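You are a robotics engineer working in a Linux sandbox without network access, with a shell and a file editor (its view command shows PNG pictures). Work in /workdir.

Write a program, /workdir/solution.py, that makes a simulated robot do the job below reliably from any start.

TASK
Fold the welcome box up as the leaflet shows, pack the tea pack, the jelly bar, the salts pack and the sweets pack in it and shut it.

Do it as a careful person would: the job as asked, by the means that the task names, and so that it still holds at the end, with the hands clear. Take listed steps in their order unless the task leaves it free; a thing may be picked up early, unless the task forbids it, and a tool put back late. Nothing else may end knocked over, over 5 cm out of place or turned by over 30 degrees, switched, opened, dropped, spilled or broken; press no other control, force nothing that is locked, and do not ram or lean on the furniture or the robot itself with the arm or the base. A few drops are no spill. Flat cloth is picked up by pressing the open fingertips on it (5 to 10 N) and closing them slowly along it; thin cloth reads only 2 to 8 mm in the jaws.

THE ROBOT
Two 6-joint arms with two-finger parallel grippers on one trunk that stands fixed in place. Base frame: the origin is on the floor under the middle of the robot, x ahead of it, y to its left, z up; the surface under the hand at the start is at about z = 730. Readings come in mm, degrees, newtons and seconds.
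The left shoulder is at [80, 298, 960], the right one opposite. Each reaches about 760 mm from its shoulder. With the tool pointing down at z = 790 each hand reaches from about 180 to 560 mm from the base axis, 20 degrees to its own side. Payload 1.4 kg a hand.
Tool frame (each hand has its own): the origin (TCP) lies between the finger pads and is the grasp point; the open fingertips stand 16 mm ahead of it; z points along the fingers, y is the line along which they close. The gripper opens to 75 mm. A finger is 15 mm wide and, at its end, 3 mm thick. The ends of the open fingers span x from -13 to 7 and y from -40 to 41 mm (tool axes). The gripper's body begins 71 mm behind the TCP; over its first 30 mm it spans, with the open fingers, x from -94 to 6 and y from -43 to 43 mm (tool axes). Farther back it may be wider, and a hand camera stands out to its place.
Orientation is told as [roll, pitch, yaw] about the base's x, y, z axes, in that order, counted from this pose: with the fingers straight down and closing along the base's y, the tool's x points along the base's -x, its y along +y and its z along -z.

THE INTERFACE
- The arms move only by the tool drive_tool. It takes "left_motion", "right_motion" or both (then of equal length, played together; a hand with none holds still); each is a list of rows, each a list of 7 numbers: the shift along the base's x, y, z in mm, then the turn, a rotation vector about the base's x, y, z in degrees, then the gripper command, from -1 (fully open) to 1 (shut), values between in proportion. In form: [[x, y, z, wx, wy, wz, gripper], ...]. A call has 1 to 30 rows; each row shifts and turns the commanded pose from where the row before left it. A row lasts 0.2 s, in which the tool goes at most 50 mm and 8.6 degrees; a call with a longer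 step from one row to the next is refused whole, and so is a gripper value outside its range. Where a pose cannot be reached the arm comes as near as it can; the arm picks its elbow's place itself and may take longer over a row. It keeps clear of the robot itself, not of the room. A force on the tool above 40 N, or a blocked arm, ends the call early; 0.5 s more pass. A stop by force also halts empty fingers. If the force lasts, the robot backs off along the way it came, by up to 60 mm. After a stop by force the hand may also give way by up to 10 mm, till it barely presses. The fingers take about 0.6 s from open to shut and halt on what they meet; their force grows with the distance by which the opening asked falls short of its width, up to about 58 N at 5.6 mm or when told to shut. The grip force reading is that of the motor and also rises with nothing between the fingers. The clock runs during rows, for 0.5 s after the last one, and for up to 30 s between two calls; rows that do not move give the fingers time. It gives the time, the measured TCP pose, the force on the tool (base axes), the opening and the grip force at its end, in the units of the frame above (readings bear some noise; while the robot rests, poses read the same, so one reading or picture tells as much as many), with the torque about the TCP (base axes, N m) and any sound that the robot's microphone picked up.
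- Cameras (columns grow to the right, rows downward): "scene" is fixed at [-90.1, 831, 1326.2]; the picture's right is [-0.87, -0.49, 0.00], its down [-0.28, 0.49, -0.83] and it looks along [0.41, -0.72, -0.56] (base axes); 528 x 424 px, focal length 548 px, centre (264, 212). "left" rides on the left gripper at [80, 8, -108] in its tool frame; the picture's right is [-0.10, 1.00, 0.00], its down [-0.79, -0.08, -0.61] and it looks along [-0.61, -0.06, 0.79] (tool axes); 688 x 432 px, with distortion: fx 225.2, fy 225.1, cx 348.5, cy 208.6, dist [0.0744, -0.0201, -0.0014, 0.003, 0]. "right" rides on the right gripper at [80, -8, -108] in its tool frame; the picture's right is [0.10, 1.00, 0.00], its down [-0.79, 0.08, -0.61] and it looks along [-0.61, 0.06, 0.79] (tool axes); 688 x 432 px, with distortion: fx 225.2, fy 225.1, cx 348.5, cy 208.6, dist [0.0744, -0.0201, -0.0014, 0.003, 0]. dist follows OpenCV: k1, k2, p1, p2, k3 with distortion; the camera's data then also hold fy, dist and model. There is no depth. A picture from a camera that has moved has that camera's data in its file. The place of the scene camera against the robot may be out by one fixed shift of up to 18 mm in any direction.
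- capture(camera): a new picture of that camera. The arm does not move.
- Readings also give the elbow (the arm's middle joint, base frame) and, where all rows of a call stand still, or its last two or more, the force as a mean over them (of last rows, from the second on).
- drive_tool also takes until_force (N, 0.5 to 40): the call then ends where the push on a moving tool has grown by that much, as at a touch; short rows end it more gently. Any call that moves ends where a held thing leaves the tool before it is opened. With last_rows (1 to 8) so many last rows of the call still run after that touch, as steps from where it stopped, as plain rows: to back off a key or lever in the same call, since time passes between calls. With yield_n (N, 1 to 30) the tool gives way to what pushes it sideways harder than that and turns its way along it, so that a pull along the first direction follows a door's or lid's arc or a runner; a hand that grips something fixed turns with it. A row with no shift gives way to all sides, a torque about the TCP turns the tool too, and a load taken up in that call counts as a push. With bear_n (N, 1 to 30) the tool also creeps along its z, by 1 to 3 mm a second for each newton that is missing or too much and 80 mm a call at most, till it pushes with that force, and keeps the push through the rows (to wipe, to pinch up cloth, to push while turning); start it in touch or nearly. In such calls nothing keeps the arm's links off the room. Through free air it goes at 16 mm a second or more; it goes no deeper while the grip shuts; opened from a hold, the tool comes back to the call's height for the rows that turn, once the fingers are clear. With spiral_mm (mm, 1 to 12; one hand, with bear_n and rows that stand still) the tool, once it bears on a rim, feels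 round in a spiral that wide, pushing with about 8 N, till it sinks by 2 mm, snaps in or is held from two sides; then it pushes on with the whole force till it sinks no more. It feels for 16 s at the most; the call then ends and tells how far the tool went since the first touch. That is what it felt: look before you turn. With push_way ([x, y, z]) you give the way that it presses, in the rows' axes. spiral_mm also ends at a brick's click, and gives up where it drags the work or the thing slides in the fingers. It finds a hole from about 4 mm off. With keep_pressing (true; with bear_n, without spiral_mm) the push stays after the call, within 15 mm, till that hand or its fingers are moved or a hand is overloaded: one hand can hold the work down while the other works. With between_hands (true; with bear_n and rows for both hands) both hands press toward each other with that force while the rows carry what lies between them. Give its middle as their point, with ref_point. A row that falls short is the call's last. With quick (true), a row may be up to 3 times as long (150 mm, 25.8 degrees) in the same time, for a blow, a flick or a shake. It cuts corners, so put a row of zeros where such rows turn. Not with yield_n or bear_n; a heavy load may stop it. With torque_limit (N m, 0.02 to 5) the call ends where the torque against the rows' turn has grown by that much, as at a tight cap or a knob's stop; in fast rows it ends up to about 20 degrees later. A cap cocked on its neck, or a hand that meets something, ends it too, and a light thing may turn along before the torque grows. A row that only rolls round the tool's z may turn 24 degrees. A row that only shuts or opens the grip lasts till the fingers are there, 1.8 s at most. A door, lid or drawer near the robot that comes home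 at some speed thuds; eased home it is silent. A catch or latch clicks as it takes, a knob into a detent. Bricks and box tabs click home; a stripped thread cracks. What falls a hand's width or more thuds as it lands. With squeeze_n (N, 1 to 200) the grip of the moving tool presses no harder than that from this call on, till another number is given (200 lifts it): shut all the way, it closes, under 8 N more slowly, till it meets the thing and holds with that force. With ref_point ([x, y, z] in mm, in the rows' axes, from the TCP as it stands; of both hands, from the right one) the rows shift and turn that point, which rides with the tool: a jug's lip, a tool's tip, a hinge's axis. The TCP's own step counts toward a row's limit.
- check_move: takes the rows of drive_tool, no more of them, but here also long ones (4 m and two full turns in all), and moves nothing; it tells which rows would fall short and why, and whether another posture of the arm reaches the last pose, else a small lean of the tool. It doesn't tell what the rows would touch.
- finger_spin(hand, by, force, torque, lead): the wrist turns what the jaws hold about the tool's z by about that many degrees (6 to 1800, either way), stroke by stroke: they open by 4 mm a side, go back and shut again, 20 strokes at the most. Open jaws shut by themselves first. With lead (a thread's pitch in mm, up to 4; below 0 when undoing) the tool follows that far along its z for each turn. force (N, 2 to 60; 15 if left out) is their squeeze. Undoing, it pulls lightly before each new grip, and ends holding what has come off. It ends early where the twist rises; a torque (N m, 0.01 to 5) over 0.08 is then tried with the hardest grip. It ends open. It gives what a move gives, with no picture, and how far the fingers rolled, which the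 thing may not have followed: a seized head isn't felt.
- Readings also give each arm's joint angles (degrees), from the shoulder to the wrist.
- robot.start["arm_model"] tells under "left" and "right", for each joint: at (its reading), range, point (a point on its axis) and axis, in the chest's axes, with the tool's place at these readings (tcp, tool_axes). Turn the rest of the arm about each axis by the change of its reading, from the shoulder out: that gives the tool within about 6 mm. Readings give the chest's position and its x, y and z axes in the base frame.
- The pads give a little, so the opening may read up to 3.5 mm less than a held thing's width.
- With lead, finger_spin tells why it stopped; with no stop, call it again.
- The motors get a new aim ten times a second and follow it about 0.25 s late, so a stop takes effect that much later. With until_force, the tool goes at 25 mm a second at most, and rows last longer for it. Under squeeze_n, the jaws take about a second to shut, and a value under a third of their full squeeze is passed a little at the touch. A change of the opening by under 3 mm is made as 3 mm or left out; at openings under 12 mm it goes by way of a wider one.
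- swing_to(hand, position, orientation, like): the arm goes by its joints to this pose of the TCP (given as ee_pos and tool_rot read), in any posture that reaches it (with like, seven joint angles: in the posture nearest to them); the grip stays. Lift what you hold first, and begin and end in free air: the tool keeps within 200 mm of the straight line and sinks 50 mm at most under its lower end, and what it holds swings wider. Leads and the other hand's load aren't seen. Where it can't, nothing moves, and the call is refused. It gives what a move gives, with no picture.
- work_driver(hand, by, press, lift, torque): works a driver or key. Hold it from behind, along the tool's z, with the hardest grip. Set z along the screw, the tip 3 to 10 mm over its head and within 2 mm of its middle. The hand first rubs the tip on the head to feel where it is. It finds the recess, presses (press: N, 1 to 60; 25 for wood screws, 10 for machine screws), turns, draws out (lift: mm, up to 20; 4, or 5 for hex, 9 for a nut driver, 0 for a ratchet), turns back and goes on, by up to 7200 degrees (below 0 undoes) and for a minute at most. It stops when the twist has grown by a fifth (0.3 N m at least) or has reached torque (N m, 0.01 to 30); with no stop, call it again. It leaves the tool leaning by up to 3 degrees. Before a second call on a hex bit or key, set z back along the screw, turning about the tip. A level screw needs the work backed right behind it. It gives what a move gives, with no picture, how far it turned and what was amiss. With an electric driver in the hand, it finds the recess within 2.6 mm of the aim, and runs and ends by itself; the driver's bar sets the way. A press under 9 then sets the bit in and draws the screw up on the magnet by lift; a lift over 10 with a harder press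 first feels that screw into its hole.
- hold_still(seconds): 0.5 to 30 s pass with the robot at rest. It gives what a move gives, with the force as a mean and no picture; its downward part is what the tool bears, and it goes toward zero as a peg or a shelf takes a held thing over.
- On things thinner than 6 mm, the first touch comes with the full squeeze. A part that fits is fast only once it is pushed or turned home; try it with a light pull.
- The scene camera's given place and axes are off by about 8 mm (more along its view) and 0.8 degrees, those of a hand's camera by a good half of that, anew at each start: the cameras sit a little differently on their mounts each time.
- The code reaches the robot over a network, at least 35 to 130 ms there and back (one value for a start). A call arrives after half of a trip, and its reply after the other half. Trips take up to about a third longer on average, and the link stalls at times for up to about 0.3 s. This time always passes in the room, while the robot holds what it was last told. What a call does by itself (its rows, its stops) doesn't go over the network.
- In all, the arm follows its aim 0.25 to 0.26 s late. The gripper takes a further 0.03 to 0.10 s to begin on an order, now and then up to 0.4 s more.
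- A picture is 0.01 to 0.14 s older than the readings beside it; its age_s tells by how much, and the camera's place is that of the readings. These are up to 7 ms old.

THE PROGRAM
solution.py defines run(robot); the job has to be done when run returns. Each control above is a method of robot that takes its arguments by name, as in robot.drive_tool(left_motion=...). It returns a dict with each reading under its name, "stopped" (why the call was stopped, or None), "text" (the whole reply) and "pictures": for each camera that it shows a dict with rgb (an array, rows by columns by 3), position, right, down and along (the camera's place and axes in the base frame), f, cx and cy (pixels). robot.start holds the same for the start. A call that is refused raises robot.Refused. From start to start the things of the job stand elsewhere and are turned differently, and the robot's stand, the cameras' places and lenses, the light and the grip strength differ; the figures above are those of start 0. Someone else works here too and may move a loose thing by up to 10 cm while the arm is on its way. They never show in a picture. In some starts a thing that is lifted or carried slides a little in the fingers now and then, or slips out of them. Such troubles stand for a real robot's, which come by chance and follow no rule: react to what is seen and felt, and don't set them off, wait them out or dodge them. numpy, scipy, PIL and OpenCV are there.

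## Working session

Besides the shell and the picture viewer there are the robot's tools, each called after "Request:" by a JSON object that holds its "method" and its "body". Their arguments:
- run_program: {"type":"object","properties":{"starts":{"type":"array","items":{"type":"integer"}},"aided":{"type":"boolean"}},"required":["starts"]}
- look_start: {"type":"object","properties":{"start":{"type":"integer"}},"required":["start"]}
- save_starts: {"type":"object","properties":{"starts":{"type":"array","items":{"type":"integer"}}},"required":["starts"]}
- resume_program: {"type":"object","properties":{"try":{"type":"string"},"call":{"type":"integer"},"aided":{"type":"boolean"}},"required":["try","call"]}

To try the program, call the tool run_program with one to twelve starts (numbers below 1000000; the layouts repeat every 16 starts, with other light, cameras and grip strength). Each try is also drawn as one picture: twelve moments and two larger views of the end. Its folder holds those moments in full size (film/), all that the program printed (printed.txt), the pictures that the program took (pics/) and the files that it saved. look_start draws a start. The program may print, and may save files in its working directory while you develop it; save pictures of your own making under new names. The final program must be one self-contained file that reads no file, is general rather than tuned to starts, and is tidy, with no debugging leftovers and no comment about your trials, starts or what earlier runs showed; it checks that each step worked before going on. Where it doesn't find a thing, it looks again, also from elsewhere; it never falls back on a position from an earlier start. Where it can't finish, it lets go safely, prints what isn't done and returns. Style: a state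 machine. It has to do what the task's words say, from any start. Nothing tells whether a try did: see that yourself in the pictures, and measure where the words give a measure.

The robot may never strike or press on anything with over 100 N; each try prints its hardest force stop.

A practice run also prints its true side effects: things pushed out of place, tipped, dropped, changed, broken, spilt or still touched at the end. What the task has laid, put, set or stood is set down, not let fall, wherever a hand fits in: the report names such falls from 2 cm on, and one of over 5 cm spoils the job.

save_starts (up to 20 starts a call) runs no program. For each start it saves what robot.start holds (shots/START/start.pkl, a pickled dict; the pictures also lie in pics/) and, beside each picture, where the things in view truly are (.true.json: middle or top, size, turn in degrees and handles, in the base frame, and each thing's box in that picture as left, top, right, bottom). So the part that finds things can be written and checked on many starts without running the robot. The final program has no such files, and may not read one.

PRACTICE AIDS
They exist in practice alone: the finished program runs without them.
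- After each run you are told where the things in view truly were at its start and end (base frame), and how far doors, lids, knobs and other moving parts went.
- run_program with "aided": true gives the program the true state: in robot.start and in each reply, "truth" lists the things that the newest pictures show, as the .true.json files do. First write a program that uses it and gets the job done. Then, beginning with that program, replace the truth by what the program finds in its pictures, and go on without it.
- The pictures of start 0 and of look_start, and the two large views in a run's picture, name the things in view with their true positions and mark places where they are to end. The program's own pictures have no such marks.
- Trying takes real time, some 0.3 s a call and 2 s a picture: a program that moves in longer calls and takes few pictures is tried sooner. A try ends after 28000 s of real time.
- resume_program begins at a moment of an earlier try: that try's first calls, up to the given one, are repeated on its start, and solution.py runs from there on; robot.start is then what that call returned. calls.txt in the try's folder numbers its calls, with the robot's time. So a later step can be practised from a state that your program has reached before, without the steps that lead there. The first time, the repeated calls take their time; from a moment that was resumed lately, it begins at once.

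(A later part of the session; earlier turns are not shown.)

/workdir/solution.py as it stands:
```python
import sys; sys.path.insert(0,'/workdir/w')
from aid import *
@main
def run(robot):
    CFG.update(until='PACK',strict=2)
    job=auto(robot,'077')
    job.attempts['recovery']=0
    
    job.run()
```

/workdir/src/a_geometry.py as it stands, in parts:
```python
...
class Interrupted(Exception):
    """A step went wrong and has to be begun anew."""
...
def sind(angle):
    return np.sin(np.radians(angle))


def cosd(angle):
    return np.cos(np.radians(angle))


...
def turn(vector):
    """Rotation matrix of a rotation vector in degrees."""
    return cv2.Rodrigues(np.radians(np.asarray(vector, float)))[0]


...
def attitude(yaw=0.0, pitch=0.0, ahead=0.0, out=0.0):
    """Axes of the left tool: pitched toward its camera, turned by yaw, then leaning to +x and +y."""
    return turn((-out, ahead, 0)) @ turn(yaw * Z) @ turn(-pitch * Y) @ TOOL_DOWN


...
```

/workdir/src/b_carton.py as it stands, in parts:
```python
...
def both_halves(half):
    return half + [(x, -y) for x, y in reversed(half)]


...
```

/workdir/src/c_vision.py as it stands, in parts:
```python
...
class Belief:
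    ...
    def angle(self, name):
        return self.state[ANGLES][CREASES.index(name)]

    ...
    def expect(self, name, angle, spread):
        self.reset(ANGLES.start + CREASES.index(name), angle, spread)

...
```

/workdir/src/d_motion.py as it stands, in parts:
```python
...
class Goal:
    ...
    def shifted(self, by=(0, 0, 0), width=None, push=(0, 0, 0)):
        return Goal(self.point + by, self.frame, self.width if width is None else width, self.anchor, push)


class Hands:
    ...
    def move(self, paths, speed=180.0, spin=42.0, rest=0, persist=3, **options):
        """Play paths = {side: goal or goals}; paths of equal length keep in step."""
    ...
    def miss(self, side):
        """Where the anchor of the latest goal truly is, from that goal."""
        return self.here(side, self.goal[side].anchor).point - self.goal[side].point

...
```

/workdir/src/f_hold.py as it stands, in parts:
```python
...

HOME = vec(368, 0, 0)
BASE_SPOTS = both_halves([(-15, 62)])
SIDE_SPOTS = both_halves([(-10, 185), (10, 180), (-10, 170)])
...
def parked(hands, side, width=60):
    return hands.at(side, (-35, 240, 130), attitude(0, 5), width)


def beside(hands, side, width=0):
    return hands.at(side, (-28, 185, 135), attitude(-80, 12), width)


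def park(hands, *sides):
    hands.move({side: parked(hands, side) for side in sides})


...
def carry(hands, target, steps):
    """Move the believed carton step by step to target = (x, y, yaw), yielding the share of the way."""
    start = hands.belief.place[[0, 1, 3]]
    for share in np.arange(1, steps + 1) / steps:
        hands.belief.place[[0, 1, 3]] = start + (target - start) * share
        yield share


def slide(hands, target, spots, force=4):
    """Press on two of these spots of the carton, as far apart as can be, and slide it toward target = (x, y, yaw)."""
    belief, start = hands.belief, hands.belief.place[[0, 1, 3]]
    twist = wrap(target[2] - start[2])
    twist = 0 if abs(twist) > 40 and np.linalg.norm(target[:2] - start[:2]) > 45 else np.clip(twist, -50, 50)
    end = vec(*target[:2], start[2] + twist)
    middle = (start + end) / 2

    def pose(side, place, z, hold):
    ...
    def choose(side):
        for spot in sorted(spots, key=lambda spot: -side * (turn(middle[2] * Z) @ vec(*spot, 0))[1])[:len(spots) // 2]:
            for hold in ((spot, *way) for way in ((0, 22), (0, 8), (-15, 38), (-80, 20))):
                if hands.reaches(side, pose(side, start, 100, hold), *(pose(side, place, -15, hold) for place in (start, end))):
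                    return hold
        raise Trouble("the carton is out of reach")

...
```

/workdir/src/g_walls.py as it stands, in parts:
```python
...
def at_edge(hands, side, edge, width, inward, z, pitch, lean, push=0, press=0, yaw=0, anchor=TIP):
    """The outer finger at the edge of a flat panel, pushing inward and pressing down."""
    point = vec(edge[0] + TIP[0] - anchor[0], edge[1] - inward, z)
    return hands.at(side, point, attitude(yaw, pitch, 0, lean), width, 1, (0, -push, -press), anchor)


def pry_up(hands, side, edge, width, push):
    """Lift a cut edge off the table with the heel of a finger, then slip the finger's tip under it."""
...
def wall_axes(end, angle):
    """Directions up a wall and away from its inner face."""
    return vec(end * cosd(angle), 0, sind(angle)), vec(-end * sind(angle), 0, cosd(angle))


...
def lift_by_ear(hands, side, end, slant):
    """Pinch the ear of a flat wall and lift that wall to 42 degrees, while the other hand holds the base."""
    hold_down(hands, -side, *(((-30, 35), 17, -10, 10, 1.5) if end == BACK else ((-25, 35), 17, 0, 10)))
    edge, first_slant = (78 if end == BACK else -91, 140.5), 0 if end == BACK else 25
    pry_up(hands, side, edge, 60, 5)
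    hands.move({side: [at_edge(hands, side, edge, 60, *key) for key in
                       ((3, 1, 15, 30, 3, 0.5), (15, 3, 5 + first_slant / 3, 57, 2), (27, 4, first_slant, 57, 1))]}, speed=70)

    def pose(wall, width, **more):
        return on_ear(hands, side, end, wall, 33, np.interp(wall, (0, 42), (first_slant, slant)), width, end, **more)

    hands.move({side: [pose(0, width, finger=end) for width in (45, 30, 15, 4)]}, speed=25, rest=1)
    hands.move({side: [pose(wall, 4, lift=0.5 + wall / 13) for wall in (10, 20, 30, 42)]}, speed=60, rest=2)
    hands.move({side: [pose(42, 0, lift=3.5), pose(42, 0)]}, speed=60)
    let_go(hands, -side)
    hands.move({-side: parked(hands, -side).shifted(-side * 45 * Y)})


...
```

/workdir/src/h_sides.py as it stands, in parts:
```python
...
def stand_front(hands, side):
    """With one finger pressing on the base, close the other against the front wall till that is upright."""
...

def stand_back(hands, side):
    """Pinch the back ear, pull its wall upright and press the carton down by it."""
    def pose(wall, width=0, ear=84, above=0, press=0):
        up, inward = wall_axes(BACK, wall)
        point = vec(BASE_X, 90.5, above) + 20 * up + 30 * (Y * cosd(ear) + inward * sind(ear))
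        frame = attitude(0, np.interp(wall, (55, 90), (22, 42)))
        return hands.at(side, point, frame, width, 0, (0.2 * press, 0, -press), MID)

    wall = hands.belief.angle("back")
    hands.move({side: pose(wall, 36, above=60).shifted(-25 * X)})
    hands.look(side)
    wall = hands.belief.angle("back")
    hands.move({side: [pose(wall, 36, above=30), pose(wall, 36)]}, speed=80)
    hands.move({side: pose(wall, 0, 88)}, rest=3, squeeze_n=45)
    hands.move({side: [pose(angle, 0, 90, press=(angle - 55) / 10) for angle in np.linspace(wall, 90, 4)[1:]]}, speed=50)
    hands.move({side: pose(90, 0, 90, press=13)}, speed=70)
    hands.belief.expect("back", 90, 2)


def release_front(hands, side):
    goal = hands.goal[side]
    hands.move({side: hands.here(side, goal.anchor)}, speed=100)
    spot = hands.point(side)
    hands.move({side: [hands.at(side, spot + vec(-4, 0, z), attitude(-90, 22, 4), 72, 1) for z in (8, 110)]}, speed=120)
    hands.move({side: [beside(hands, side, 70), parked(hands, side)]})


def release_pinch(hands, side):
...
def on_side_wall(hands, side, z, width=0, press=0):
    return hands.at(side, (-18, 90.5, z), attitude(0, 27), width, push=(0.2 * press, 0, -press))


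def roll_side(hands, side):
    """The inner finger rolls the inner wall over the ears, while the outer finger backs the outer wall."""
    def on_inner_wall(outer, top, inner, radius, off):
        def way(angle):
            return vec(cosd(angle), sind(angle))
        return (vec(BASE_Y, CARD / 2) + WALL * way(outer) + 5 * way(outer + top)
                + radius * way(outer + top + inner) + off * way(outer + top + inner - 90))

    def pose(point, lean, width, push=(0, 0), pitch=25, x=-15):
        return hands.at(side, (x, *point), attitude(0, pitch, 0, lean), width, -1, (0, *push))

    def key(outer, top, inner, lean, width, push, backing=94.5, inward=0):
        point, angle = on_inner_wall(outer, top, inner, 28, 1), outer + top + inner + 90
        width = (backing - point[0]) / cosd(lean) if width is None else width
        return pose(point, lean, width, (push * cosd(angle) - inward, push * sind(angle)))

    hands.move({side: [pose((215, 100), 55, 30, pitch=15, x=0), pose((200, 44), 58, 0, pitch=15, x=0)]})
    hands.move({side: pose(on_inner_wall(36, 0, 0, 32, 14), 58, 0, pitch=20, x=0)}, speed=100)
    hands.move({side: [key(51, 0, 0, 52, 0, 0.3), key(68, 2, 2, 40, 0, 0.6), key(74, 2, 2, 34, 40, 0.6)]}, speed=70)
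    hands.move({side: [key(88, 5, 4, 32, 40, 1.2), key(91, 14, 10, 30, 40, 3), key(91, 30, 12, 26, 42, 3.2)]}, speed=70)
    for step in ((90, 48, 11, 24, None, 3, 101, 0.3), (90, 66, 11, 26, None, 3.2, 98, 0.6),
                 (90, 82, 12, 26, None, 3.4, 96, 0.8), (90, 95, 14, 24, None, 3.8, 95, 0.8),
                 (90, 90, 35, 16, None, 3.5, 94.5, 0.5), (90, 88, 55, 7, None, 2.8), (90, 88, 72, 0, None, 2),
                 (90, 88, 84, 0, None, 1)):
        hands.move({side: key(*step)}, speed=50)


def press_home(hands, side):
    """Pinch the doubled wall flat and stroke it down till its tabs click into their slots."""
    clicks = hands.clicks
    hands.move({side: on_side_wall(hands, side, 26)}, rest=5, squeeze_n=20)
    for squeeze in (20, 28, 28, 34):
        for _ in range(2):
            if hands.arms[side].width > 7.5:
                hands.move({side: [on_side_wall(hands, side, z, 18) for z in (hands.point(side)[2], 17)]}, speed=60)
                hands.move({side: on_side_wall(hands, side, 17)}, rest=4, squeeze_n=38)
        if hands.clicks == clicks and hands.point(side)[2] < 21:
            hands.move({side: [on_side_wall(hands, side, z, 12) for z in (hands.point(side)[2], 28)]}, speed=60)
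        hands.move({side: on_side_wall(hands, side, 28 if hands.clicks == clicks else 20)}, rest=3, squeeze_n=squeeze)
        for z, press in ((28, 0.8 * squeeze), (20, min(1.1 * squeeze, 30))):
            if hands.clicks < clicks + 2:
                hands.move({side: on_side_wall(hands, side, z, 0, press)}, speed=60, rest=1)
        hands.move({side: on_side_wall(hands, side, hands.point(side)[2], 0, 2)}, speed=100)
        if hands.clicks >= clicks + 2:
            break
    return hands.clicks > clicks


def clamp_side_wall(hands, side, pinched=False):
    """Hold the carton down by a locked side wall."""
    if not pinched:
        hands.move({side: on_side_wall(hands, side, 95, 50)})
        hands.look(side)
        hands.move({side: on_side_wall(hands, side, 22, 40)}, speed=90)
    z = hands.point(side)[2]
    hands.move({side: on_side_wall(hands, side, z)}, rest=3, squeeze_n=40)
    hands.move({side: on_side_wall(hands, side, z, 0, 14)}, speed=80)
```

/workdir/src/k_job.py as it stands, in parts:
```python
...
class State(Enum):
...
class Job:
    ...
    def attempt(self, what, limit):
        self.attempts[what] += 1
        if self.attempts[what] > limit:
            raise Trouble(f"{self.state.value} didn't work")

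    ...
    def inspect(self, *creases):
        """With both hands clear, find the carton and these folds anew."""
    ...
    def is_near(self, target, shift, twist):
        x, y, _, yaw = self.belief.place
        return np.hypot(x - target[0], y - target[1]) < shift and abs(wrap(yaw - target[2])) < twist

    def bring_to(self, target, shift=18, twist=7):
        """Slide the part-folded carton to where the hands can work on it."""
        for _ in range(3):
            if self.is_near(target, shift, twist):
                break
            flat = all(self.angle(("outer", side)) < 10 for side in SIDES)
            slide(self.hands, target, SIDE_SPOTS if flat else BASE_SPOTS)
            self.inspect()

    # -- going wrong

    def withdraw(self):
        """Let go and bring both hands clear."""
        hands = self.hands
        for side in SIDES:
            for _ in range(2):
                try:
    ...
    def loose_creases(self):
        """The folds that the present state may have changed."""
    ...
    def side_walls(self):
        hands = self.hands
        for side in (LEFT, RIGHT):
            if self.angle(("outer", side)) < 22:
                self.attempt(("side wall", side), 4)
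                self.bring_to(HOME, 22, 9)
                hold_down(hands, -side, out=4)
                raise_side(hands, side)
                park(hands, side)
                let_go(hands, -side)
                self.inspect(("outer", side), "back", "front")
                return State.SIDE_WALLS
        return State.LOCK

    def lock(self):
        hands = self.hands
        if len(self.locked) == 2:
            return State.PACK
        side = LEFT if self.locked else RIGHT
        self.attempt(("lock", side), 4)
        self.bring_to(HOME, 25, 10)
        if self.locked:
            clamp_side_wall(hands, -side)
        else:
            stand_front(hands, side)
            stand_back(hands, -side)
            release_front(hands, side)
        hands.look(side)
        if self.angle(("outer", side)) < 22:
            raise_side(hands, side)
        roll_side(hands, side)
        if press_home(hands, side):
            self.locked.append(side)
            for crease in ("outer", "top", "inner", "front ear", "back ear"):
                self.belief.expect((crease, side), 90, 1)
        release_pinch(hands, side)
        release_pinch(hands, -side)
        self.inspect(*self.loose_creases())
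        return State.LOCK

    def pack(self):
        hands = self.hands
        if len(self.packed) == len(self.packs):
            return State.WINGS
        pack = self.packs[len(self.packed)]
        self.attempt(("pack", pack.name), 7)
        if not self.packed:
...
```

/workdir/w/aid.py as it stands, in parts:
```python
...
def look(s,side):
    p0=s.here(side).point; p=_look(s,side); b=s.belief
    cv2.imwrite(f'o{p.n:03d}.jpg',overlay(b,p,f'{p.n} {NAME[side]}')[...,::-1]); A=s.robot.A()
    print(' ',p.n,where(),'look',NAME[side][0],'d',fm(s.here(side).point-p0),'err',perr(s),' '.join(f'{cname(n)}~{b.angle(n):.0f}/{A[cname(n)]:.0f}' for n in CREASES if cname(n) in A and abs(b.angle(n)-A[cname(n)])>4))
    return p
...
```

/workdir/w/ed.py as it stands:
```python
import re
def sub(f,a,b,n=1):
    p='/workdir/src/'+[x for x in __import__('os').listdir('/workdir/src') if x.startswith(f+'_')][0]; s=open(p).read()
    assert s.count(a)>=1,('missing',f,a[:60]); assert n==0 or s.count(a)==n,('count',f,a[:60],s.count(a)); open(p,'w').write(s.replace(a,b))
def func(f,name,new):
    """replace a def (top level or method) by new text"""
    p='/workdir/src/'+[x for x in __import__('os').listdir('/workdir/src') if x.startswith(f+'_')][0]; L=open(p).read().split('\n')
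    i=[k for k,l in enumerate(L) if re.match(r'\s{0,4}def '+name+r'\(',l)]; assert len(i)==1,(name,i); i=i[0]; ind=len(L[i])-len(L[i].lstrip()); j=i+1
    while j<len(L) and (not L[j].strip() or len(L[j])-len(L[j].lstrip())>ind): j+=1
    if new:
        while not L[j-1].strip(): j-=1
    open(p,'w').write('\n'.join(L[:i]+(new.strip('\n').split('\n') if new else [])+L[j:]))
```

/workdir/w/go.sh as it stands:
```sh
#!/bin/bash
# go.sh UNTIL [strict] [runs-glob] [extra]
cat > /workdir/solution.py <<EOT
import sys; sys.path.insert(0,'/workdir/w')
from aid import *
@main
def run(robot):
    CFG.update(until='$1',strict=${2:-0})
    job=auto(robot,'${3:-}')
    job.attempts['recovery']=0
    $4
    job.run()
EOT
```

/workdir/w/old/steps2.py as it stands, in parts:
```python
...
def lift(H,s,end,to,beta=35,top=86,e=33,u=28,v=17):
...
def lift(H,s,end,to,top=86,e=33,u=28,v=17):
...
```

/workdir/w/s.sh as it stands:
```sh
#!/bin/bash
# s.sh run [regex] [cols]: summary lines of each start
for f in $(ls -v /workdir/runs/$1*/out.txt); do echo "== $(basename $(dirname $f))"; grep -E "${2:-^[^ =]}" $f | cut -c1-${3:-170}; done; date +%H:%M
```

```bash
cd /workdir/w; cat > e1.py <<'EOF'
from ed import *
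sub('f','HOME = vec(368, 0, 0)','HOME = vec(364, 0, 0)')
sub('f','BASE_SPOTS = both_halves([(-15, 62)])','BASE_SPOTS = both_halves([(-10, 47)])')
sub('f','def slide(hands, target, spots, force=4):','def slide(hands, target, spots, force=8):')
sub('g',"(78 if end == BACK else -91, 140.5)","(67 if end == BACK else -91, 140.5)")
func('h','raise_side','''
def under_side(hands, side, angle, push=0, out=0):
    """The outer finger on the outside of a side wall."""
    ahead = vec(0, -sind(angle), cosd(angle))
    point = vec(-15, BASE_Y + 48 * cosd(angle) + out, 48 * sind(angle)) - 1.5 * ahead
    return hands.at(side, point, attitude(0, 25, 0, np.interp(angle, (25, 90), (54, 30))), 70, 1, push * ahead)


def push_side_up(hands, side):
    """Get a finger under a side wall and push it upright."""
    edge = (-15, 209)
    if hands.belief.angle(("outer", side)) < 7:
        pry_up(hands, side, edge, 70, 4.5)
        keys = (0, 3, 25, 28, 3.5), (6, 5, 25, 54, 2), (45, 6, 25, 54, 1)
    else:
        keys = (-26, 70, 25, 54), (-16, 25, 25, 54), (-11, 7, 25, 54), (45, 7, 25, 54)
    hands.move({side: [at_edge(hands, side, edge, 70, *key) for key in keys]}, speed=70)
    hands.move({side: [under_side(hands, side, angle, 0.5 + angle / 50) for angle in np.linspace(15, 85, 5)]},
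               speed=70, rest=2)


def raise_side(hands, side):
    """Bend a side wall up; it springs back to about 35 degrees."""
    push_side_up(hands, side)
    away = under_side(hands, side, 30, out=85).shifted(70 * Z)
    hands.move({side: [under_side(hands, side, *key) for key in ((55,), (35,), (30, 0, 60))] + [away]}, speed=110)
    hands.belief.expect(("outer", side), 35, 7)
''')
func('h','stand_back','''
def stand_back(hands, side):
    """Pinch the back ear, pull its wall upright and press the carton down by it."""
    def pose(wall, width=0, ear=84, above=0, press=0):
        up, inward = wall_axes(BACK, wall)
        point = vec(BASE_X, 90.5, above) + 20 * up + 30 * (Y * cosd(ear) + inward * sind(ear))
        return hands.at(side, point, attitude(0, wall - 47), width, 0, (0.2 * press, 0, -press), MID)

    wall = hands.belief.angle("back")
    hands.move({side: pose(wall, 36, above=60).shifted(-25 * X)})
    hands.look(side)
    wall = hands.belief.angle("back")
    hands.move({side: [pose(wall, 36, above=30), pose(wall, 36)]}, speed=80)
    hands.move({side: pose(wall, 0, 88)}, rest=3, squeeze_n=45)
    if not 0.4 < hands.arms[side].width < 4:
        raise Interrupted("the back ear isn't in the fingers")
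    hands.move({side: [pose(angle, 0, 90, press=(angle - 55) / 10) for angle in np.linspace(wall, 94, 4)[1:]]}, speed=50)
    hands.move({side: pose(94, 0, 90, press=13)}, speed=70)
    hands.belief.expect("back", 90, 2)
    hands.belief.expect(("back ear", side), 90, 2)
''')
sub('h','''    hands.move({side: [beside(hands, side, 70), parked(hands, side)]})
''','''    hands.move({side: [beside(hands, side, 70), parked(hands, side)]})
    hands.belief.expect("front", 82, 3)
''')
sub('h','''    hands.move({side: [pose((215, 100), 55, 30, pitch=15, x=0), pose((200, 44), 58, 0, pitch=15, x=0)]})
    hands.move({side: pose(on_inner_wall(36, 0, 0, 32, 14), 58, 0, pitch=20, x=0)}, speed=100)
    hands.move({side: [key(51, 0, 0, 52, 0, 0.3), key(68, 2, 2, 40, 0, 0.6), key(74, 2, 2, 34, 40, 0.6)]}, speed=70)
    hands.move({side: [key(88, 5, 4, 32, 40, 1.2), key(91, 14, 10, 30, 40, 3), key(91, 30, 12, 26, 42, 3.2)]}, speed=70)
    for step in ((90, 48, 11, 24, None, 3, 101, 0.3), (90, 66, 11, 26, None, 3.2, 98, 0.6),
''','''    if hands.belief.angle(("top", side)) + hands.belief.angle(("inner", side)) > 45:
        push_side_up(hands, side)
    else:
        hands.move({side: [pose((215, 100), 55, 30, pitch=15, x=0), pose((200, 44), 58, 0, pitch=15, x=0)]})
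        hands.move({side: pose(on_inner_wall(36, 0, 0, 32, 14), 58, 0, pitch=20, x=0)}, speed=100)
        hands.move({side: [key(51, 0, 0, 52, 0, 0.3), key(68, 2, 2, 40, 0, 0.6), key(74, 2, 2, 34, 40, 0.6)]}, speed=70)
        hands.move({side: [key(88, 5, 4, 32, 40, 1.2), key(91, 14, 10, 30, 40, 3), key(91, 30, 12, 26, 42, 3.2)]},
                   speed=70)
    for step in ((90, 48, 11, 24, None, 3, 101, 0.3), (90, 66, 11, 26, None, 3.2, 98, 0.6),
''')
sub('h','''        hands.move({side: key(*step)}, speed=50)
''','''        hands.move({side: key(*step)}, speed=50)
        if hands.arms[side].force[2] > 13:
            return False
    return True
''')
sub('h','''    for squeeze in (20, 28, 28, 34):
''','''    for squeeze in (20, 28, 34):
        if hands.arms[side].width < 3.5:
            break
''')
sub('h','''def clamp_side_wall(hands, side, pinched=False):
    """Hold the carton down by a locked side wall."""
    if not pinched:
        hands.move({side: on_side_wall(hands, side, 95, 50)})
        hands.look(side)
        hands.move({side: on_side_wall(hands, side, 22, 40)}, speed=90)
    z = hands.point(side)[2]
    hands.move({side: on_side_wall(hands, side, z)}, rest=3, squeeze_n=40)
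    hands.move({side: on_side_wall(hands, side, z, 0, 14)}, speed=80)
''','''def pinch_side_walls(hands, *sides):
    hands.move({side: on_side_wall(hands, side, 95, 50) for side in sides})
    for side in sides:
        hands.look(side)
    hands.move({side: on_side_wall(hands, side, 22, 40) for side in sides}, speed=90)
    hands.move({side: on_side_wall(hands, side, 22) for side in sides}, rest=3, squeeze_n=40)


def clamp_side_wall(hands, side):
    """Hold the carton down by a locked side wall."""
    pinch_side_walls(hands, side)
    hands.move({side: on_side_wall(hands, side, hands.point(side)[2], 0, 14)}, speed=80)


def move_by_walls(hands, target):
    """Slide the carton by its pinched side walls."""
    heights, paths = {side: hands.point(side)[2] for side in SIDES}, {side: [] for side in SIDES}
    hands.move({side: on_side_wall(hands, side, heights[side]) for side in SIDES}, speed=80)
    for _ in carry(hands, target, 3):
        for side in SIDES:
            paths[side].append(on_side_wall(hands, side, heights[side]))
    hands.move(paths, speed=70, spin=20, rest=1)
''')
func('h','release_pinch','''
def release_pinch(hands, *sides):
    """Take the push off, then open and lift."""
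    hands.move({side: hands.goal[side].shifted((hands.miss(side)[2] + 1) * Z) for side in sides}, speed=100)
    goals = dict(hands.goal)
    hands.move({side: goals[side].shifted(width=36) for side in sides}, rest=1, squeeze_n=200)
    hands.move({side: goals[side].shifted(90 * Z - 20 * X, width=36) for side in sides}, speed=100)
    park(hands, *sides)
''')
func('k','bring_to','''
    def bring_to(self, target, shift=18, twist=7):
        """Slide the part-folded carton to where the hands can work on it."""
        hands = self.hands
        for _ in range(3):
            if self.is_near(target, shift, twist):
                break
            if len(self.locked) == 2:
                pinch_side_walls(hands, *SIDES)
                move_by_walls(hands, target)
                release_pinch(hands, *SIDES)
            else:
                flat = [side for side in SIDES if self.angle(("outer", side)) < 10 > self.angle(("inner", side))]
                slide(hands, target, [spot for spot in SIDE_SPOTS if np.sign(spot[1]) in flat] + BASE_SPOTS)
            self.inspect()
''')
sub('f','''        for spot in sorted(spots, key=lambda spot: -side * (turn(middle[2] * Z) @ vec(*spot, 0))[1])[:len(spots) // 2]:
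''','''        outward = {spot: side * (turn(middle[2] * Z) @ vec(*spot, 0))[1] for spot in spots}
        for spot in sorted((spot for spot in spots if outward[spot] > 25), key=outward.get, reverse=True):
''')
func('k','lock','''
    def lock(self):
        hands = self.hands
        if len(self.locked) == 2:
            return State.PACK
        side = LEFT if self.locked else RIGHT
        self.attempt(("lock", side), 4)
        self.bring_to(HOME, 30, 11)
        if self.locked:
            clamp_side_wall(hands, -side)
        elif self.angle("front") > 77 and self.angle("back") > 75:
            stand_back(hands, -side)
        else:
            stand_front(hands, side)
            stand_back(hands, -side)
            release_front(hands, side)
        hands.look(side)
        if self.angle(("outer", side)) < 22:
            raise_side(hands, side)
        if roll_side(hands, side) and press_home(hands, side):
            self.locked.append(side)
            for crease in ("outer", "top", "inner", "front ear", "back ear"):
                self.belief.expect((crease, side), 90, 1)
        if len(self.locked) == 2:
            move_by_walls(hands, HOME)
            release_pinch(hands, *SIDES)
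        else:
            release_pinch(hands, side)
            release_pinch(hands, -side)
        self.inspect(*self.loose_creases())
        return State.LOCK
''')
EOF
python e1.py; cd ..; bash w/go.sh PACK 1 077 "job.attempts['lock',RIGHT]=2"; cat > w/f.sh <<'EOF'
#!/bin/bash
# f.sh run a b [cols] [strip]: log lines of calls a..b, at most 45
awk -v a=$2 -v b=$3 '/^  spot/ && on {print} /^(  |!! |= )[0-9]/ {n=($1=="!!"||$1=="=")?$2:$1; on=(n>=a && n<=b); if(on) print}' /workdir/runs/$1*/out.txt | sed -E "s/ ($5)=-?[0-9]+//g; s/ +$//; s/^  //; s/ ([a-z_]{6})[a-z_]*:/ \1:/; s/ e\([^)]*\)/$([ -n "$E" ] && echo '&')/g" | cut -c1-${4:-150} | head -${N:-45}; echo
EOF
```

```text
(no output)
```

Request:
{"method": "resume_program", "body": {"try": "077_start0", "call": 277, "aided": true}}

```text
start 0: the program ran to its end; ended at 604 s after 103 calls; force stops 0; side effects: none; picture: runs/079_start0/film.png
truly, at the start (base frame, mm): welcome box middle [411.0, 125.0, 731.0], turned -92.0 degrees; tea pack middle [513.0, 364.0, 738.0], turned 137.0 degrees; welcome box inside top [415.0, 125.0, 732.0], turned -92.0 degrees; jelly bar middle [364.0, 502.0, 738.0], turned -44.0 degrees; salts pack middle [617.0, -112.0, 738.0], turned -129.0 degrees; sweets pack middle [275.0, -58.0, 738.0], turned 57.0 degrees; welcome box right front ear middle [323.0, 13.0, 731.0], turned to -0.0 degrees (shut 90.0, open 0.0); welcome box right wall top middle [405.0, -28.0, 731.0], turned to 0.0 degrees (shut 90.0, open 0.0); welcome box right outer wall middle [406.0, 3.0, 731.0], turned to 0.0 degrees (shut 90.0, open 0.0); welcome box right inner wall middle [403.0, -58.0, 731.0], turned to 0.0 degrees (shut 90.0, open 0.0); welcome box front wall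 middle [327.0, 128.0, 731.0], turned to 0.0 degrees (shut 90.0, open 0.0); welcome box left front ear middle [333.0, 244.0, 731.0], turned to -0.0 degrees (shut 90.0, open 0.0); welcome box left wall top middle [417.0, 277.0, 731.0], turned to 0.0 degrees (shut 90.0, open 0.0); welcome box left outer wall middle [416.0, 247.0, 731.0], turned to -0.0 degrees (shut 90.0, open 0.0); welcome box left inner wall middle [419.0, 308.0, 731.0], turned to 0.0 degrees (shut 90.0, open 0.0); welcome box right back ear middle [489.0, 6.0, 731.0], turned to 0.0 degrees (shut 90.0, open 0.0)
truly, at the end (base frame, mm): welcome box middle [389.0, 6.0, 731.0], turned -89.0 degrees; tea pack middle [486.0, 408.0, 738.0], turned 180.0 degrees; welcome box inside top [393.0, 6.0, 732.0], turned -89.0 degrees; jelly bar middle [364.0, 502.0, 738.0], turned -44.0 degrees; salts pack middle [486.0, -332.0, 738.0], turned -111.0 degrees; sweets pack middle [367.0, -334.0, 738.0], turned 70.0 degrees; welcome box left inner wall middle [387.0, 187.0, 751.0], turned to 0.8 degrees (shut 90.0, open 0.0); welcome box right wall top middle [391.0, -124.0, 778.0], turned to 29.7 degrees (shut 90.0, open 0.0); welcome box right inner wall middle [391.0, -98.0, 791.0], turned to 76.9 degrees (shut 90.0, open 0.0); welcome box left wall top middle [387.0, 157.0, 744.0], turned to 0.8 degrees (shut 90.0, open 0.0); welcome box left lid wing middle [466.0, 113.0, 843.0], turned to -0.5 degrees (shut 90.0, open 0.0); welcome box right lid wing middle [473.0, -99.0, 842.0], turned to -11.9 degrees (shut 90.0, open 0.0); welcome box right outer wall middle [391.0, -106.0, 753.0], turned to 51.2 degrees (shut 90.0, open 0.0); welcome box left front ear middle [351.0, 106.0, 761.0], turned to 65.6 degrees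 (shut 90.0, open 0.0); welcome box right front ear middle [355.0, -90.0, 761.0], turned to 81.2 degrees (shut 90.0, open 0.0); welcome box left outer wall middle [388.0, 127.0, 737.0], turned to 12.2 degrees (shut 90.0, open 0.0)
truly, parts that move: welcome box right front ear turns from 90 (shut) to 0 (open) degrees: -0 at the start, -0 to 124.8 on the way, 81.2 at the end; welcome box right wall top turns from 90 (shut) to 0 (open) degrees: 0 at the start, -21.4 to 55.1 on the way, 29.7 at the end; welcome box right outer wall turns from 90 (shut) to 0 (open) degrees: 0 at the start, 0 to 91 on the way, 51.2 at the end; welcome box right inner wall turns from 90 (shut) to 0 (open) degrees: 0 at the start, 0 to 135.8 on the way, 76.9 at the end; welcome box front wall turns from 90 (shut) to 0 (open) degrees: 0 at the start, 0 to 91.8 on the way, 82.1 at the end; welcome box left front ear turns from 90 (shut) to 0 (open) degrees: -0 at the start, -0 to 88.9 on the way, 65.6 at the end; welcome box left wall top turns from 90 (shut) to 0 (open) degrees: 0 at the start, 0 to 1.1 on the way, 0.8 at the end; welcome box left outer wall turns from 90 (shut) to 0 (open) degrees: -0 at the start, -0 to 37.3 on the way, 12.2 at the end
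```

```bash
cd /workdir; bash w/s.sh 079 '^[^ =]|LOST|click'; bash w/f.sh 079 286 310 130 'LID|LOW|RLW|LFE'
```

```text
== 079_start0
resume (np.float64(0.0), '/workdir/runs/077_start0/mark_277.pkl')
# LOCK 277-330 t=520 B(384 1 0)-2 LFE=83 LOW=33 RFE=81 RIW=73 RLW=-12 ROW=51 RWT=31
# LOCK 330-376 t=600 B(389 6 0)1 LFE=66 LOW=12 RFE=81 RIW=77 RLW=-12 ROW=51 RWT=30
Gave up: locking the side walls didn't work. Not done: locking the side walls; packing; folding the lid's wings; shutting the lid
17:30
286 stand_:61 l(41 95 32) F(0 -1 0) w35.6 B(382 -4 0)-3 FW=92 LBE=79 RBE=80 RFE=88 ROW=35
287 stand_:62 l(39 90 30) F(1 -1 0) w1.1 B(383 -3 0)-3 FW=92 LBE=90 RBE=80 RFE=88 ROW=35
288 stand_:65 l(24 88 15) F(1 -1 4) w1.1 B(383 -3 0)-3 FW=92 LBE=89 RBE=88 RFE=88 ROW=34
289 stand_:66 l(23 90 13) F(1 -1 12) w1.1 B(383 -3 0)-3 FW=92 LBE=90 RBE=88 RFE=88 ROW=34
290 releas:73 r(-13 58 2) F(0 0 1) w42.2 B(383 -3 0)-3 FW=92 LBE=90 RBE=88 RFE=88 ROW=34
291 releas:75 r(-18 60 110) F(0 0 0) w72.4 B(383 -3 0)-2 BW=92 FW=84 LBE=89 RFE=81
292 releas:76 r(-37 242 130) F(0 0 1) w60.3 B(383 -3 0)-2 BW=92 FW=84 LBE=89
293 lock:293 look r d (-1 1 1) err (-4 3 0) LFE~83/88
294 roll_s:112 r(-1 202 46) F(1 -1 1) B(383 -3 0)-2 BW=92 LBE=89 ROW=34
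295 roll_s:113 r(0 180 45) F(0 0 0) B(383 -3 0)-2 BW=92 LBE=89 ROW=34
296 roll_s:114 r(-17 119 88) F(0 0 -1) w40.3 B(383 -3 0)-2 LBE=89 RFE=86 RIW=4 ROW=71 RWT=4
297 roll_s:115 r(-18 71 85) F(-1 -1 2) w40.5 B(383 -3 0)-2 LBE=89 RBE=90 RFE=90 RIW=15 ROW=90 RWT=25
298 roll_s:121 r(-19 66 77) F(-1 0 1) w37.4 B(383 -3 0)-2 LBE=89 RBE=90 RFE=90 RIW=19 ROW=90 RWT=38
299 roll_s:121 r(-18 62 67) F(0 -1 4) w40.5 B(383 -3 0)-2 LBE=90 RBE=90 RFE=90 RIW=41 ROW=90 RWT=40
300 roll_s:121 r(-17 63 57) F(1 -1 3) w40.5 B(383 -3 0)-2 LBE=90 RBE=90 RFE=91 RIW=64 ROW=90 RWT=38
301 roll_s:121 r(-18 65 49) F(-1 1 6) w37.6 B(383 -3 0)-2 LBE=90 RBE=90 RFE=91 RIW=82 ROW=90 RWT=39
302 roll_s:121 r(-17 69 41) F(-1 2 2) w31.5 B(383 -3 0)-2 LBE=90 RBE=90 RFE=91 RIW=100 ROW=90 RWT=40
303 roll_s:121 r(-17 75 35) F(0 1 1) w24.4 B(383 -3 0)-2 LBE=90 RBE=90 RFE=91 RIW=117 ROW=90 RWT=42
304 roll_s:121 r(-16 78 33) F(0 1 0) w17.6 B(383 -3 0)-2 LBE=90 RBE=90 RFE=90 RIW=123 ROW=90 RWT=42
305 roll_s:121 r(-16 80 32) F(0 1 0) w11.7 B(383 -3 0)-2 LBE=90 RBE=90 RFE=90 RIW=125 ROW=90 RWT=43
306 press_:130 r(-16 86 31) F(0 1 1) w5.7 B(383 -3 0)-2 LBE=90 RBE=90 RFE=90 RIW=127 ROW=90 RWT=52
307 press_:140 r(-16 86 31) F(1 2 0) w5.5 B(383 -3 0)-2 LBE=90 RBE=90 RFE=90 RIW=127 ROW=90 RWT=52
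308 press_:143 r(-16 88 30) F(-2 1 13) w5.5 B(383 -3 0)-2 LBE=90 RBE=90 RFE=90 RIW=125 ROW=90 RWT=54
309 press_:143 r(-16 88 24) F(-6 1 24) w5.7 B(383 -3 0)-2 LBE=89 RBE=90 RFE=90 RIW=125 ROW=90 RWT=55
310 press_:144 r(-14 88 26) F(0 0 1) w5.5 B(383 -3 0)-2 LBE=90 RBE=90 RFE=90 RIW=124 ROW=90 RWT=55
```

```bash
cd /workdir; F='s/ (LID|TF|RLW|LLW|LFE|LBE|LOW|LWT|LIW|RBE|RFE|FW|BW)=-?[0-9]+//g; s/\[[^]]*\]//; s/B\([^)]*\)-?[0-9]*//; s/ e\([^)]*\)//'; grep RWT runs/060_start13/out.txt | sed -E "$F" | tail -13 | cut -c1-90; echo; head -5 runs/061_start13/out.txt | sed -E "$F" | cut -c1-130; for r in 062 063; do echo $r; grep -E "LWT" runs/${r}_start13/out.txt | sed -E 's/ (LID|TF|RLW|LLW|LFE|LBE|ROW|RWT|RIW|RBE|RFE|FW|BW)=-?[0-9]+//g; s/\[[^]]*\]//; s/B\([^)]*\)-?[0-9]*//; s/ e\([^)]*\)//' | cut -c1-90 | tail -12; done
```

```text
190 r(-17 71 39) F(0 1 2) w31.0   RWT=77 ROW=89 RIW=74
191 r(-16 78 34) F(2 1 -1) w24.5   RWT=77 ROW=89 RIW=91
192 r(-16 81 32) F(0 0 1) w17.5   RWT=76 ROW=89 RIW=98
193 r(-15 81 32) F(-1 1 2) w11.5   RWT=76 RIW=98 ROW=89
194 r(-14 87 32) F(0 1 2) w6.2   RWT=72 RIW=108 ROW=90
pinched  RWT=72 RIW=108 ROW=90
195 r(-15 88 30) F(-4 1 14) w6.2   RWT=77 RIW=103 ROW=90
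196 r(-12 88 18) F(-3 1 14) w6.2   RIW=95 ROW=90 RWT=86
197 r(-19 94 8) F(0 -1 0) w24.2   ROW=90 RIW=96 RWT=83
 ROW=90 RIW=96 RWT=83
199 r(-16 92 98) F(0 0 -1) w24.2   RWT=77 RIW=102 ROW=90
200  look r 77/213 d (-3 -1 0) P (375 -4 731 -7) FW~85 BW~89 LFE~90 LBE~90 LOW~8 RFE~90 RB
rest  RWT=77 RIW=102 ROW=90

resumed 060_start13 p 343.8 343.8
195 r(-15 86 32) F(0 0 3) w6.2   RWT=72 RIW=108 ROW=90
196 r(-15 88 31) F(0 1 13) w6.2   RWT=76 RIW=104 ROW=90
197 r(-15 88 18) F(0 1 14) w6.2   RIW=92 ROW=90 RWT=89 heard: click, click heard
198 r(-16 89 5) F(0 2 14) w6.2   ROW=90 RIW=89 RWT=92
062
158 r(0 202 44) F(0 0 1)   LOW=35 LWT=1
159 r(-1 179 44) F(0 0 -1)   LOW=35 LWT=1
063
  at stop   LIW=1 LWT=1 LOW=10
```

```bash
cd /workdir/w; cat > e1.py <<'EOF'
from ed import *
sub('h','np.linspace(wall, 94, 4)','np.linspace(wall, 88, 4)')
sub('h','pose(94, 0, 90, press=13)','pose(88, 0, 90, press=13)')
sub('h','hands.belief.expect("back", 90, 2)','hands.belief.expect("back", 88, 2)')
func('h','roll_side','''
def roll_side(hands, side):
    """The inner finger rolls the inner wall over the ears, while the outer finger backs the outer wall.

    The finger first presses close to the top, so that the first of the two creases gives before the second.
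    """
    def on_inner_wall(outer, top, inner, radius, off):
        def way(angle):
            return vec(cosd(angle), sind(angle))
        return (vec(BASE_Y, CARD / 2) + WALL * way(outer) + 5 * way(outer + top)
                + radius * way(outer + top + inner) + off * way(outer + top + inner - 90))

    def pose(point, lean, width, push=(0, 0), pitch=25, x=-15):
        return hands.at(side, (x, *point), attitude(0, pitch, 0, lean), width, -1, (0, *push))

    def key(outer, top, inner, radius, lean, push, width=None, backing=94.5, inward=0):
        point, angle = on_inner_wall(outer, top, inner, radius, 1), outer + top + inner + 90
        width = (backing - point[0]) / cosd(lean) if width is None else width
        return pose(point, lean, width, (push * cosd(angle) - inward, push * sind(angle)))

    if hands.belief.angle(("top", side)) + hands.belief.angle(("inner", side)) > 45:
        push_side_up(hands, side)
        keys = [(90, 45, 50, 22, 28, 1, None, 97, 1), (90, 66, 45, 22, 26, 3, None, 96, 1),
                (90, 88, 45, 24, 20, 4, None, 95, 1)]
    else:
        hands.move({side: [pose((215, 100), 55, 30, pitch=15, x=0), pose((190, 42), 58, 0, pitch=15, x=0)]})
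        hands.move({side: pose(on_inner_wall(36, 0, 0, 19, 14), 58, 0, pitch=20, x=0)}, speed=100)
        hands.move({side: [key(51, 0, 0, 15, 52, 0.3, 0), key(68, 2, 2, 15, 40, 0.7, 0), key(74, 2, 2, 15, 34, 0.7, 30)]},
                   speed=70)
        keys = [(88, 5, 4, 15, 32, 1.6, 30), (91, 14, 8, 15, 30, 4.2, 30), (91, 30, 10, 16, 26, 4.5, 30),
                (90, 48, 10, 17, 24, 4.4, None, 101, 0.3), (90, 66, 10, 19, 26, 4.2, None, 98, 0.6),
                (90, 82, 11, 22, 26, 4, None, 96, 0.8), (90, 93, 14, 26, 24, 3.8, None, 95, 0.8),
                (90, 90, 35, 28, 16, 3.5, None, 94.5, 0.5)]
    for step in keys + [(90, 88, 55, 28, 7, 2.8), (90, 88, 72, 28, 0, 2), (90, 88, 84, 28, 0, 1)]:
        hands.move({side: key(*step)}, speed=50)
        if hands.arms[side].force[2] > 13:
            return False
    return True
''')
EOF
python e1.py; cd ..; bash w/go.sh PACK 1 077 "job.attempts['lock',RIGHT]=3"
```

```text
(no output)
```

Request:
{"method": "resume_program", "body": {"try": "077_start0", "call": 277, "aided": true}}

```text
start 0: the program ran to its end; ended at 526 s after 59 calls; force stops 0; side effects: none; picture: runs/080_start0/film.png
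truly, at the start (base frame, mm): welcome box middle [411.0, 125.0, 731.0], turned -92.0 degrees; tea pack middle [513.0, 364.0, 738.0], turned 137.0 degrees; welcome box inside top [415.0, 125.0, 732.0], turned -92.0 degrees; jelly bar middle [364.0, 502.0, 738.0], turned -44.0 degrees; salts pack middle [617.0, -112.0, 738.0], turned -129.0 degrees; sweets pack middle [275.0, -58.0, 738.0], turned 57.0 degrees; welcome box right front ear middle [323.0, 13.0, 731.0], turned to -0.0 degrees (shut 90.0, open 0.0); welcome box right wall top middle [405.0, -28.0, 731.0], turned to 0.0 degrees (shut 90.0, open 0.0); welcome box right outer wall middle [406.0, 3.0, 731.0], turned to 0.0 degrees (shut 90.0, open 0.0); welcome box right inner wall middle [403.0, -58.0, 731.0], turned to 0.0 degrees (shut 90.0, open 0.0); welcome box front wall middle [327.0, 128.0, 731.0], turned to 0.0 degrees (shut 90.0, open 0.0); welcome box left front ear middle [333.0, 244.0, 731.0], turned to -0.0 degrees (shut 90.0, open 0.0); welcome box left wall top middle [417.0, 277.0, 731.0], turned to 0.0 degrees (shut 90.0, open 0.0); welcome box left outer wall middle [416.0, 247.0, 731.0], turned to -0.0 degrees (shut 90.0, open 0.0); welcome box left inner wall middle [419.0, 308.0, 731.0], turned to 0.0 degrees (shut 90.0, open 0.0); welcome box right back ear middle [489.0, 6.0, 731.0], turned to 0.0 degrees (shut 90.0, open 0.0)
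truly, at the end (base frame, mm): welcome box middle [387.0, 0.0, 731.0], turned -92.0 degrees; tea pack middle [486.0, 408.0, 738.0], turned 180.0 degrees; welcome box inside top [391.0, 0.0, 732.0], turned -92.0 degrees; jelly bar middle [364.0, 502.0, 738.0], turned -44.0 degrees; salts pack middle [486.0, -332.0, 738.0], turned -111.0 degrees; sweets pack middle [367.0, -334.0, 738.0], turned 70.0 degrees; welcome box left inner wall middle [394.0, 167.0, 782.0], turned to 0.9 degrees (shut 90.0, open 0.0); welcome box left wall top middle [393.0, 142.0, 764.0], turned to 0.9 degrees (shut 90.0, open 0.0); welcome box right wall top middle [382.0, -130.0, 777.0], turned to 34.6 degrees (shut 90.0, open 0.0); welcome box left lid wing middle [468.0, 103.0, 843.0], turned to -0.5 degrees (shut 90.0, open 0.0); welcome box right inner wall middle [383.0, -105.0, 792.0], turned to 69.9 degrees (shut 90.0, open 0.0); welcome box right lid wing middle [464.0, -109.0, 842.0], turned to -11.9 degrees (shut 90.0, open 0.0); welcome box left outer wall middle [392.0, 117.0, 747.0], turned to 33.9 degrees (shut 90.0, open 0.0); welcome box left front ear middle [355.0, 95.0, 761.0], turned to 82.6 degrees (shut 90.0, open 0.0); welcome box right outer wall middle [383.0, -112.0, 753.0], turned to 50.5 degrees (shut 90.0, open 0.0); welcome box right front ear middle [348.0, -93.0, 761.0], turned to 80.9 degrees (shut 90.0, open 0.0)
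truly, parts that move: welcome box right front ear turns from 90 (shut) to 0 (open) degrees: -0 at the start, -0 to 95.6 on the way, 80.9 at the end; welcome box right wall top turns from 90 (shut) to 0 (open) degrees: 0 at the start, 0 to 70.4 on the way, 34.6 at the end; welcome box right outer wall turns from 90 (shut) to 0 (open) degrees: 0 at the start, 0 to 90.5 on the way, 50.5 at the end; welcome box right inner wall turns from 90 (shut) to 0 (open) degrees: 0 at the start, 0 to 117.8 on the way, 69.9 at the end; welcome box front wall turns from 90 (shut) to 0 (open) degrees: 0 at the start, 0 to 91.8 on the way, 82.1 at the end; welcome box left front ear turns from 90 (shut) to 0 (open) degrees: -0 at the start, -0 to 88.6 on the way, 82.6 at the end; welcome box left wall top turns from 90 (shut) to 0 (open) degrees: 0 at the start, 0 to 1.1 on the way, 0.9 at the end; welcome box left outer wall turns from 90 (shut) to 0 (open) degrees: -0 at the start, -0 to 37.3 on the way, 33.9 at the end
```

```bash
cd /workdir; bash w/s.sh 080 '^[^ =]|LOST|click'; N=26 bash w/f.sh 080 291 320 130 'LID|LOW|RLW|LFE|LBE' | sed -E 's/B\([^)]*\)-?[0-9]*//'; bash w/f.sh 079 340 358 130 'LID|LOW|RLW|LFE|LBE' | sed -E 's/B\([^)]*\)-?[0-9]*//'
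```

```text
== 080_start0
resume (np.float64(0.0), '/workdir/runs/077_start0/mark_277.pkl')
# LOCK 277-332 t=522 B(387 0 0)-2 LFE=83 LOW=34 RFE=81 RIW=70 RLW=-12 ROW=50 RWT=35
Gave up: locking the side walls didn't work. Not done: locking the side walls; packing; folding the lid's wings; shutting the lid
17:38
291 releas:75 r(-15 61 111) F(0 0 0) w72.4  BW=88 FW=82 RFE=81
292 releas:76 r(-36 242 131) F(0 0 1) w60.3  BW=88 FW=82
293 lock:293 look r d (-2 1 2) err (-4 3 0)
294 roll_s:117 r(0 192 44) F(1 -1 1)  BW=88 ROW=35
295 roll_s:118 r(0 169 38) F(0 0 0)  RFE=81 ROW=35
296 roll_s:119 r(-17 116 75) F(0 0 -1) w30.4  RBE=88 RFE=85 ROW=72
297 roll_s:126 r(-18 94 79) F(-1 0 0) w30.4  RBE=89 RFE=89 ROW=87
298 roll_s:126 r(-22 82 78) F(0 -2 1) w30.4  RBE=90 RFE=90 RIW=9 ROW=90 RWT=12
299 roll_s:126 r(-22 77 75) F(-1 -2 2) w30.4  RBE=90 RFE=91 RIW=12 ROW=90 RWT=25
300 roll_s:126 r(-21 73 71) F(0 -2 2) w27.3  RBE=90 RFE=92 RIW=12 ROW=90 RWT=43
301 roll_s:126 r(-20 70 63) F(-1 -1 3) w30.4  RBE=90 RFE=95 RIW=15 ROW=90 RWT=68
302 roll_s:126 r(-21 70 57) F(-1 -2 6) w33.4  RBE=90 RFE=96 RIW=34 ROW=90 RWT=70
303 roll_s:126 r(-20 68 48) F(-1 1 4) w33.7  RBE=90 RFE=93 RIW=69 ROW=90 RWT=65
304 roll_s:126 r(-18 71 40) F(-1 1 2) w30.8  RBE=89 RFE=89 RIW=89 ROW=89 RWT=63
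305 roll_s:126 r(-18 75 35) F(-1 1 3) w24.4  RBE=90 RFE=89 RIW=101 ROW=89 RWT=62
306 roll_s:126 r(-15 77 34) F(-1 1 1) w17.6  RBE=90 RFE=89 RIW=105 ROW=89 RWT=62
307 roll_s:126 r(-11 80 34) F(0 1 2) w11.7  RBE=90 RFE=89 RIW=109 ROW=90 RWT=61
308 press_:135 r(-13 85 33) F(0 1 2) w5.9  RBE=90 RFE=90 RIW=118 ROW=90 RWT=62
309 press_:145 r(-12 85 33) F(1 1 2) w5.9  RBE=90 RFE=90 RIW=118 ROW=90 RWT=62
310 press_:148 r(-12 87 31) F(-2 2 16) w5.7  RBE=90 RFE=90 RIW=118 ROW=90 RWT=62
311 press_:148 r(-12 88 29) F(-6 1 25) w5.9  RBE=90 RFE=90 RIW=117 ROW=90 RWT=63
312 press_:149 r(-10 87 32) F(-1 1 3) w5.9  RBE=90 RFE=90 RIW=117 ROW=90 RWT=63
313 press_:145 r(-11 86 31) F(0 2 0) w5.7  RBE=90 RFE=90 RIW=117 ROW=90 RWT=63
314 press_:148 r(-13 87 29) F(-4 2 19) w5.7  RBE=90 RFE=90 RIW=117 ROW=90 RWT=63
315 press_:148 r(-15 89 24) F(-8 1 32) w5.7  RBE=90 RFE=90 RIW=117 ROW=90 RWT=63
316 press_:149 r(-10 87 31) F(-1 1 2) w5.7  RBE=90 RFE=90 RIW=117 ROW=90 RWT=63

340 roll_s:121 r(-23 68 68) F(0 0 -1) w38.9 /2 RBE=88 RFE=86 RIW=73 ROW=71 RWT=30
341 roll_s:121 r(-24 66 60) F(0 0 1) w41.8 /2 RBE=88 RFE=88 RIW=79 ROW=69 RWT=32
342 roll_s:121 r(-23 63 57) F(-2 0 4) w39.6 /2 RBE=89 RFE=96 RIW=91 ROW=74 RWT=20
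343 roll_s:121 r(-22 62 56) F(-3 -2 10) w38.1 /2 RBE=89 RFE=100 RIW=100 ROW=77 RWT=10
344 roll_s:121 r(-17 59 52) F(-2 0 7) w35.9 /1 RBE=89 RFE=110 RIW=122 ROW=84 RWT=-14
345 roll_s:121 r(-13 60 51) F(-3 0 9) w30.4  RBE=90 RFE=120 RIW=128 ROW=89 RWT=-21
346 roll_s:121 r(-13 61 49) F(-4 -4 10) w29.7  RBE=117 RFE=125 RIW=121 ROW=91 RWT=-12
347 roll_s:121 r(-12 65 49) F(-4 -3 11) w29.5  RBE=117 RFE=124 RIW=121 ROW=91 RWT=-12
348 press_:130 r(-12 70 49) F(-6 -1 13) w29.7  RBE=103 RFE=122 RIW=119 ROW=91 RWT=-8
349 press_:136 r(-12 72 49) F(-7 -3 21) w26.8  RBE=90 RFE=121 RIW=118 ROW=90 RWT=-6
350 press_:137 r(-11 75 49) F(-8 -3 22) w19.6  RBE=109 RFE=111 RIW=127 ROW=91 RWT=-7
351 press_:136 r(-10 79 26) F(0 2 2) w18.0  FW=91 RBE=90 RFE=90 RIW=136 ROW=90 RWT=28
352 press_:137 r(-13 82 25) F(0 2 3) w5.3  RBE=90 RFE=90 RIW=128 ROW=90 RWT=51
353 press_:140 r(-16 84 26) F(0 2 -3) w5.5  RBE=90 RFE=90 RIW=127 ROW=90 RWT=53
354 press_:143 r(-18 85 23) F(-2 4 12) w5.5  RBE=90 RFE=90 RIW=126 ROW=90 RWT=54
355 press_:143 r(-19 85 22) F(-6 1 22) w5.7  RBE=90 RFE=90 RIW=125 ROW=90 RWT=54
356 press_:144 r(-17 84 24) F(-1 1 4) w5.7  RBE=90 RFE=90 RIW=125 ROW=90 RWT=55
357 press_:140 r(-17 85 25) F(0 3 -4) w5.5  RBE=90 RFE=90 RIW=125 ROW=90 RWT=54
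358 press_:143 r(-19 85 23) F(-2 3 16) w5.5  RBE=90 RFE=90 RIW=125 ROW=90 RWT=54
```

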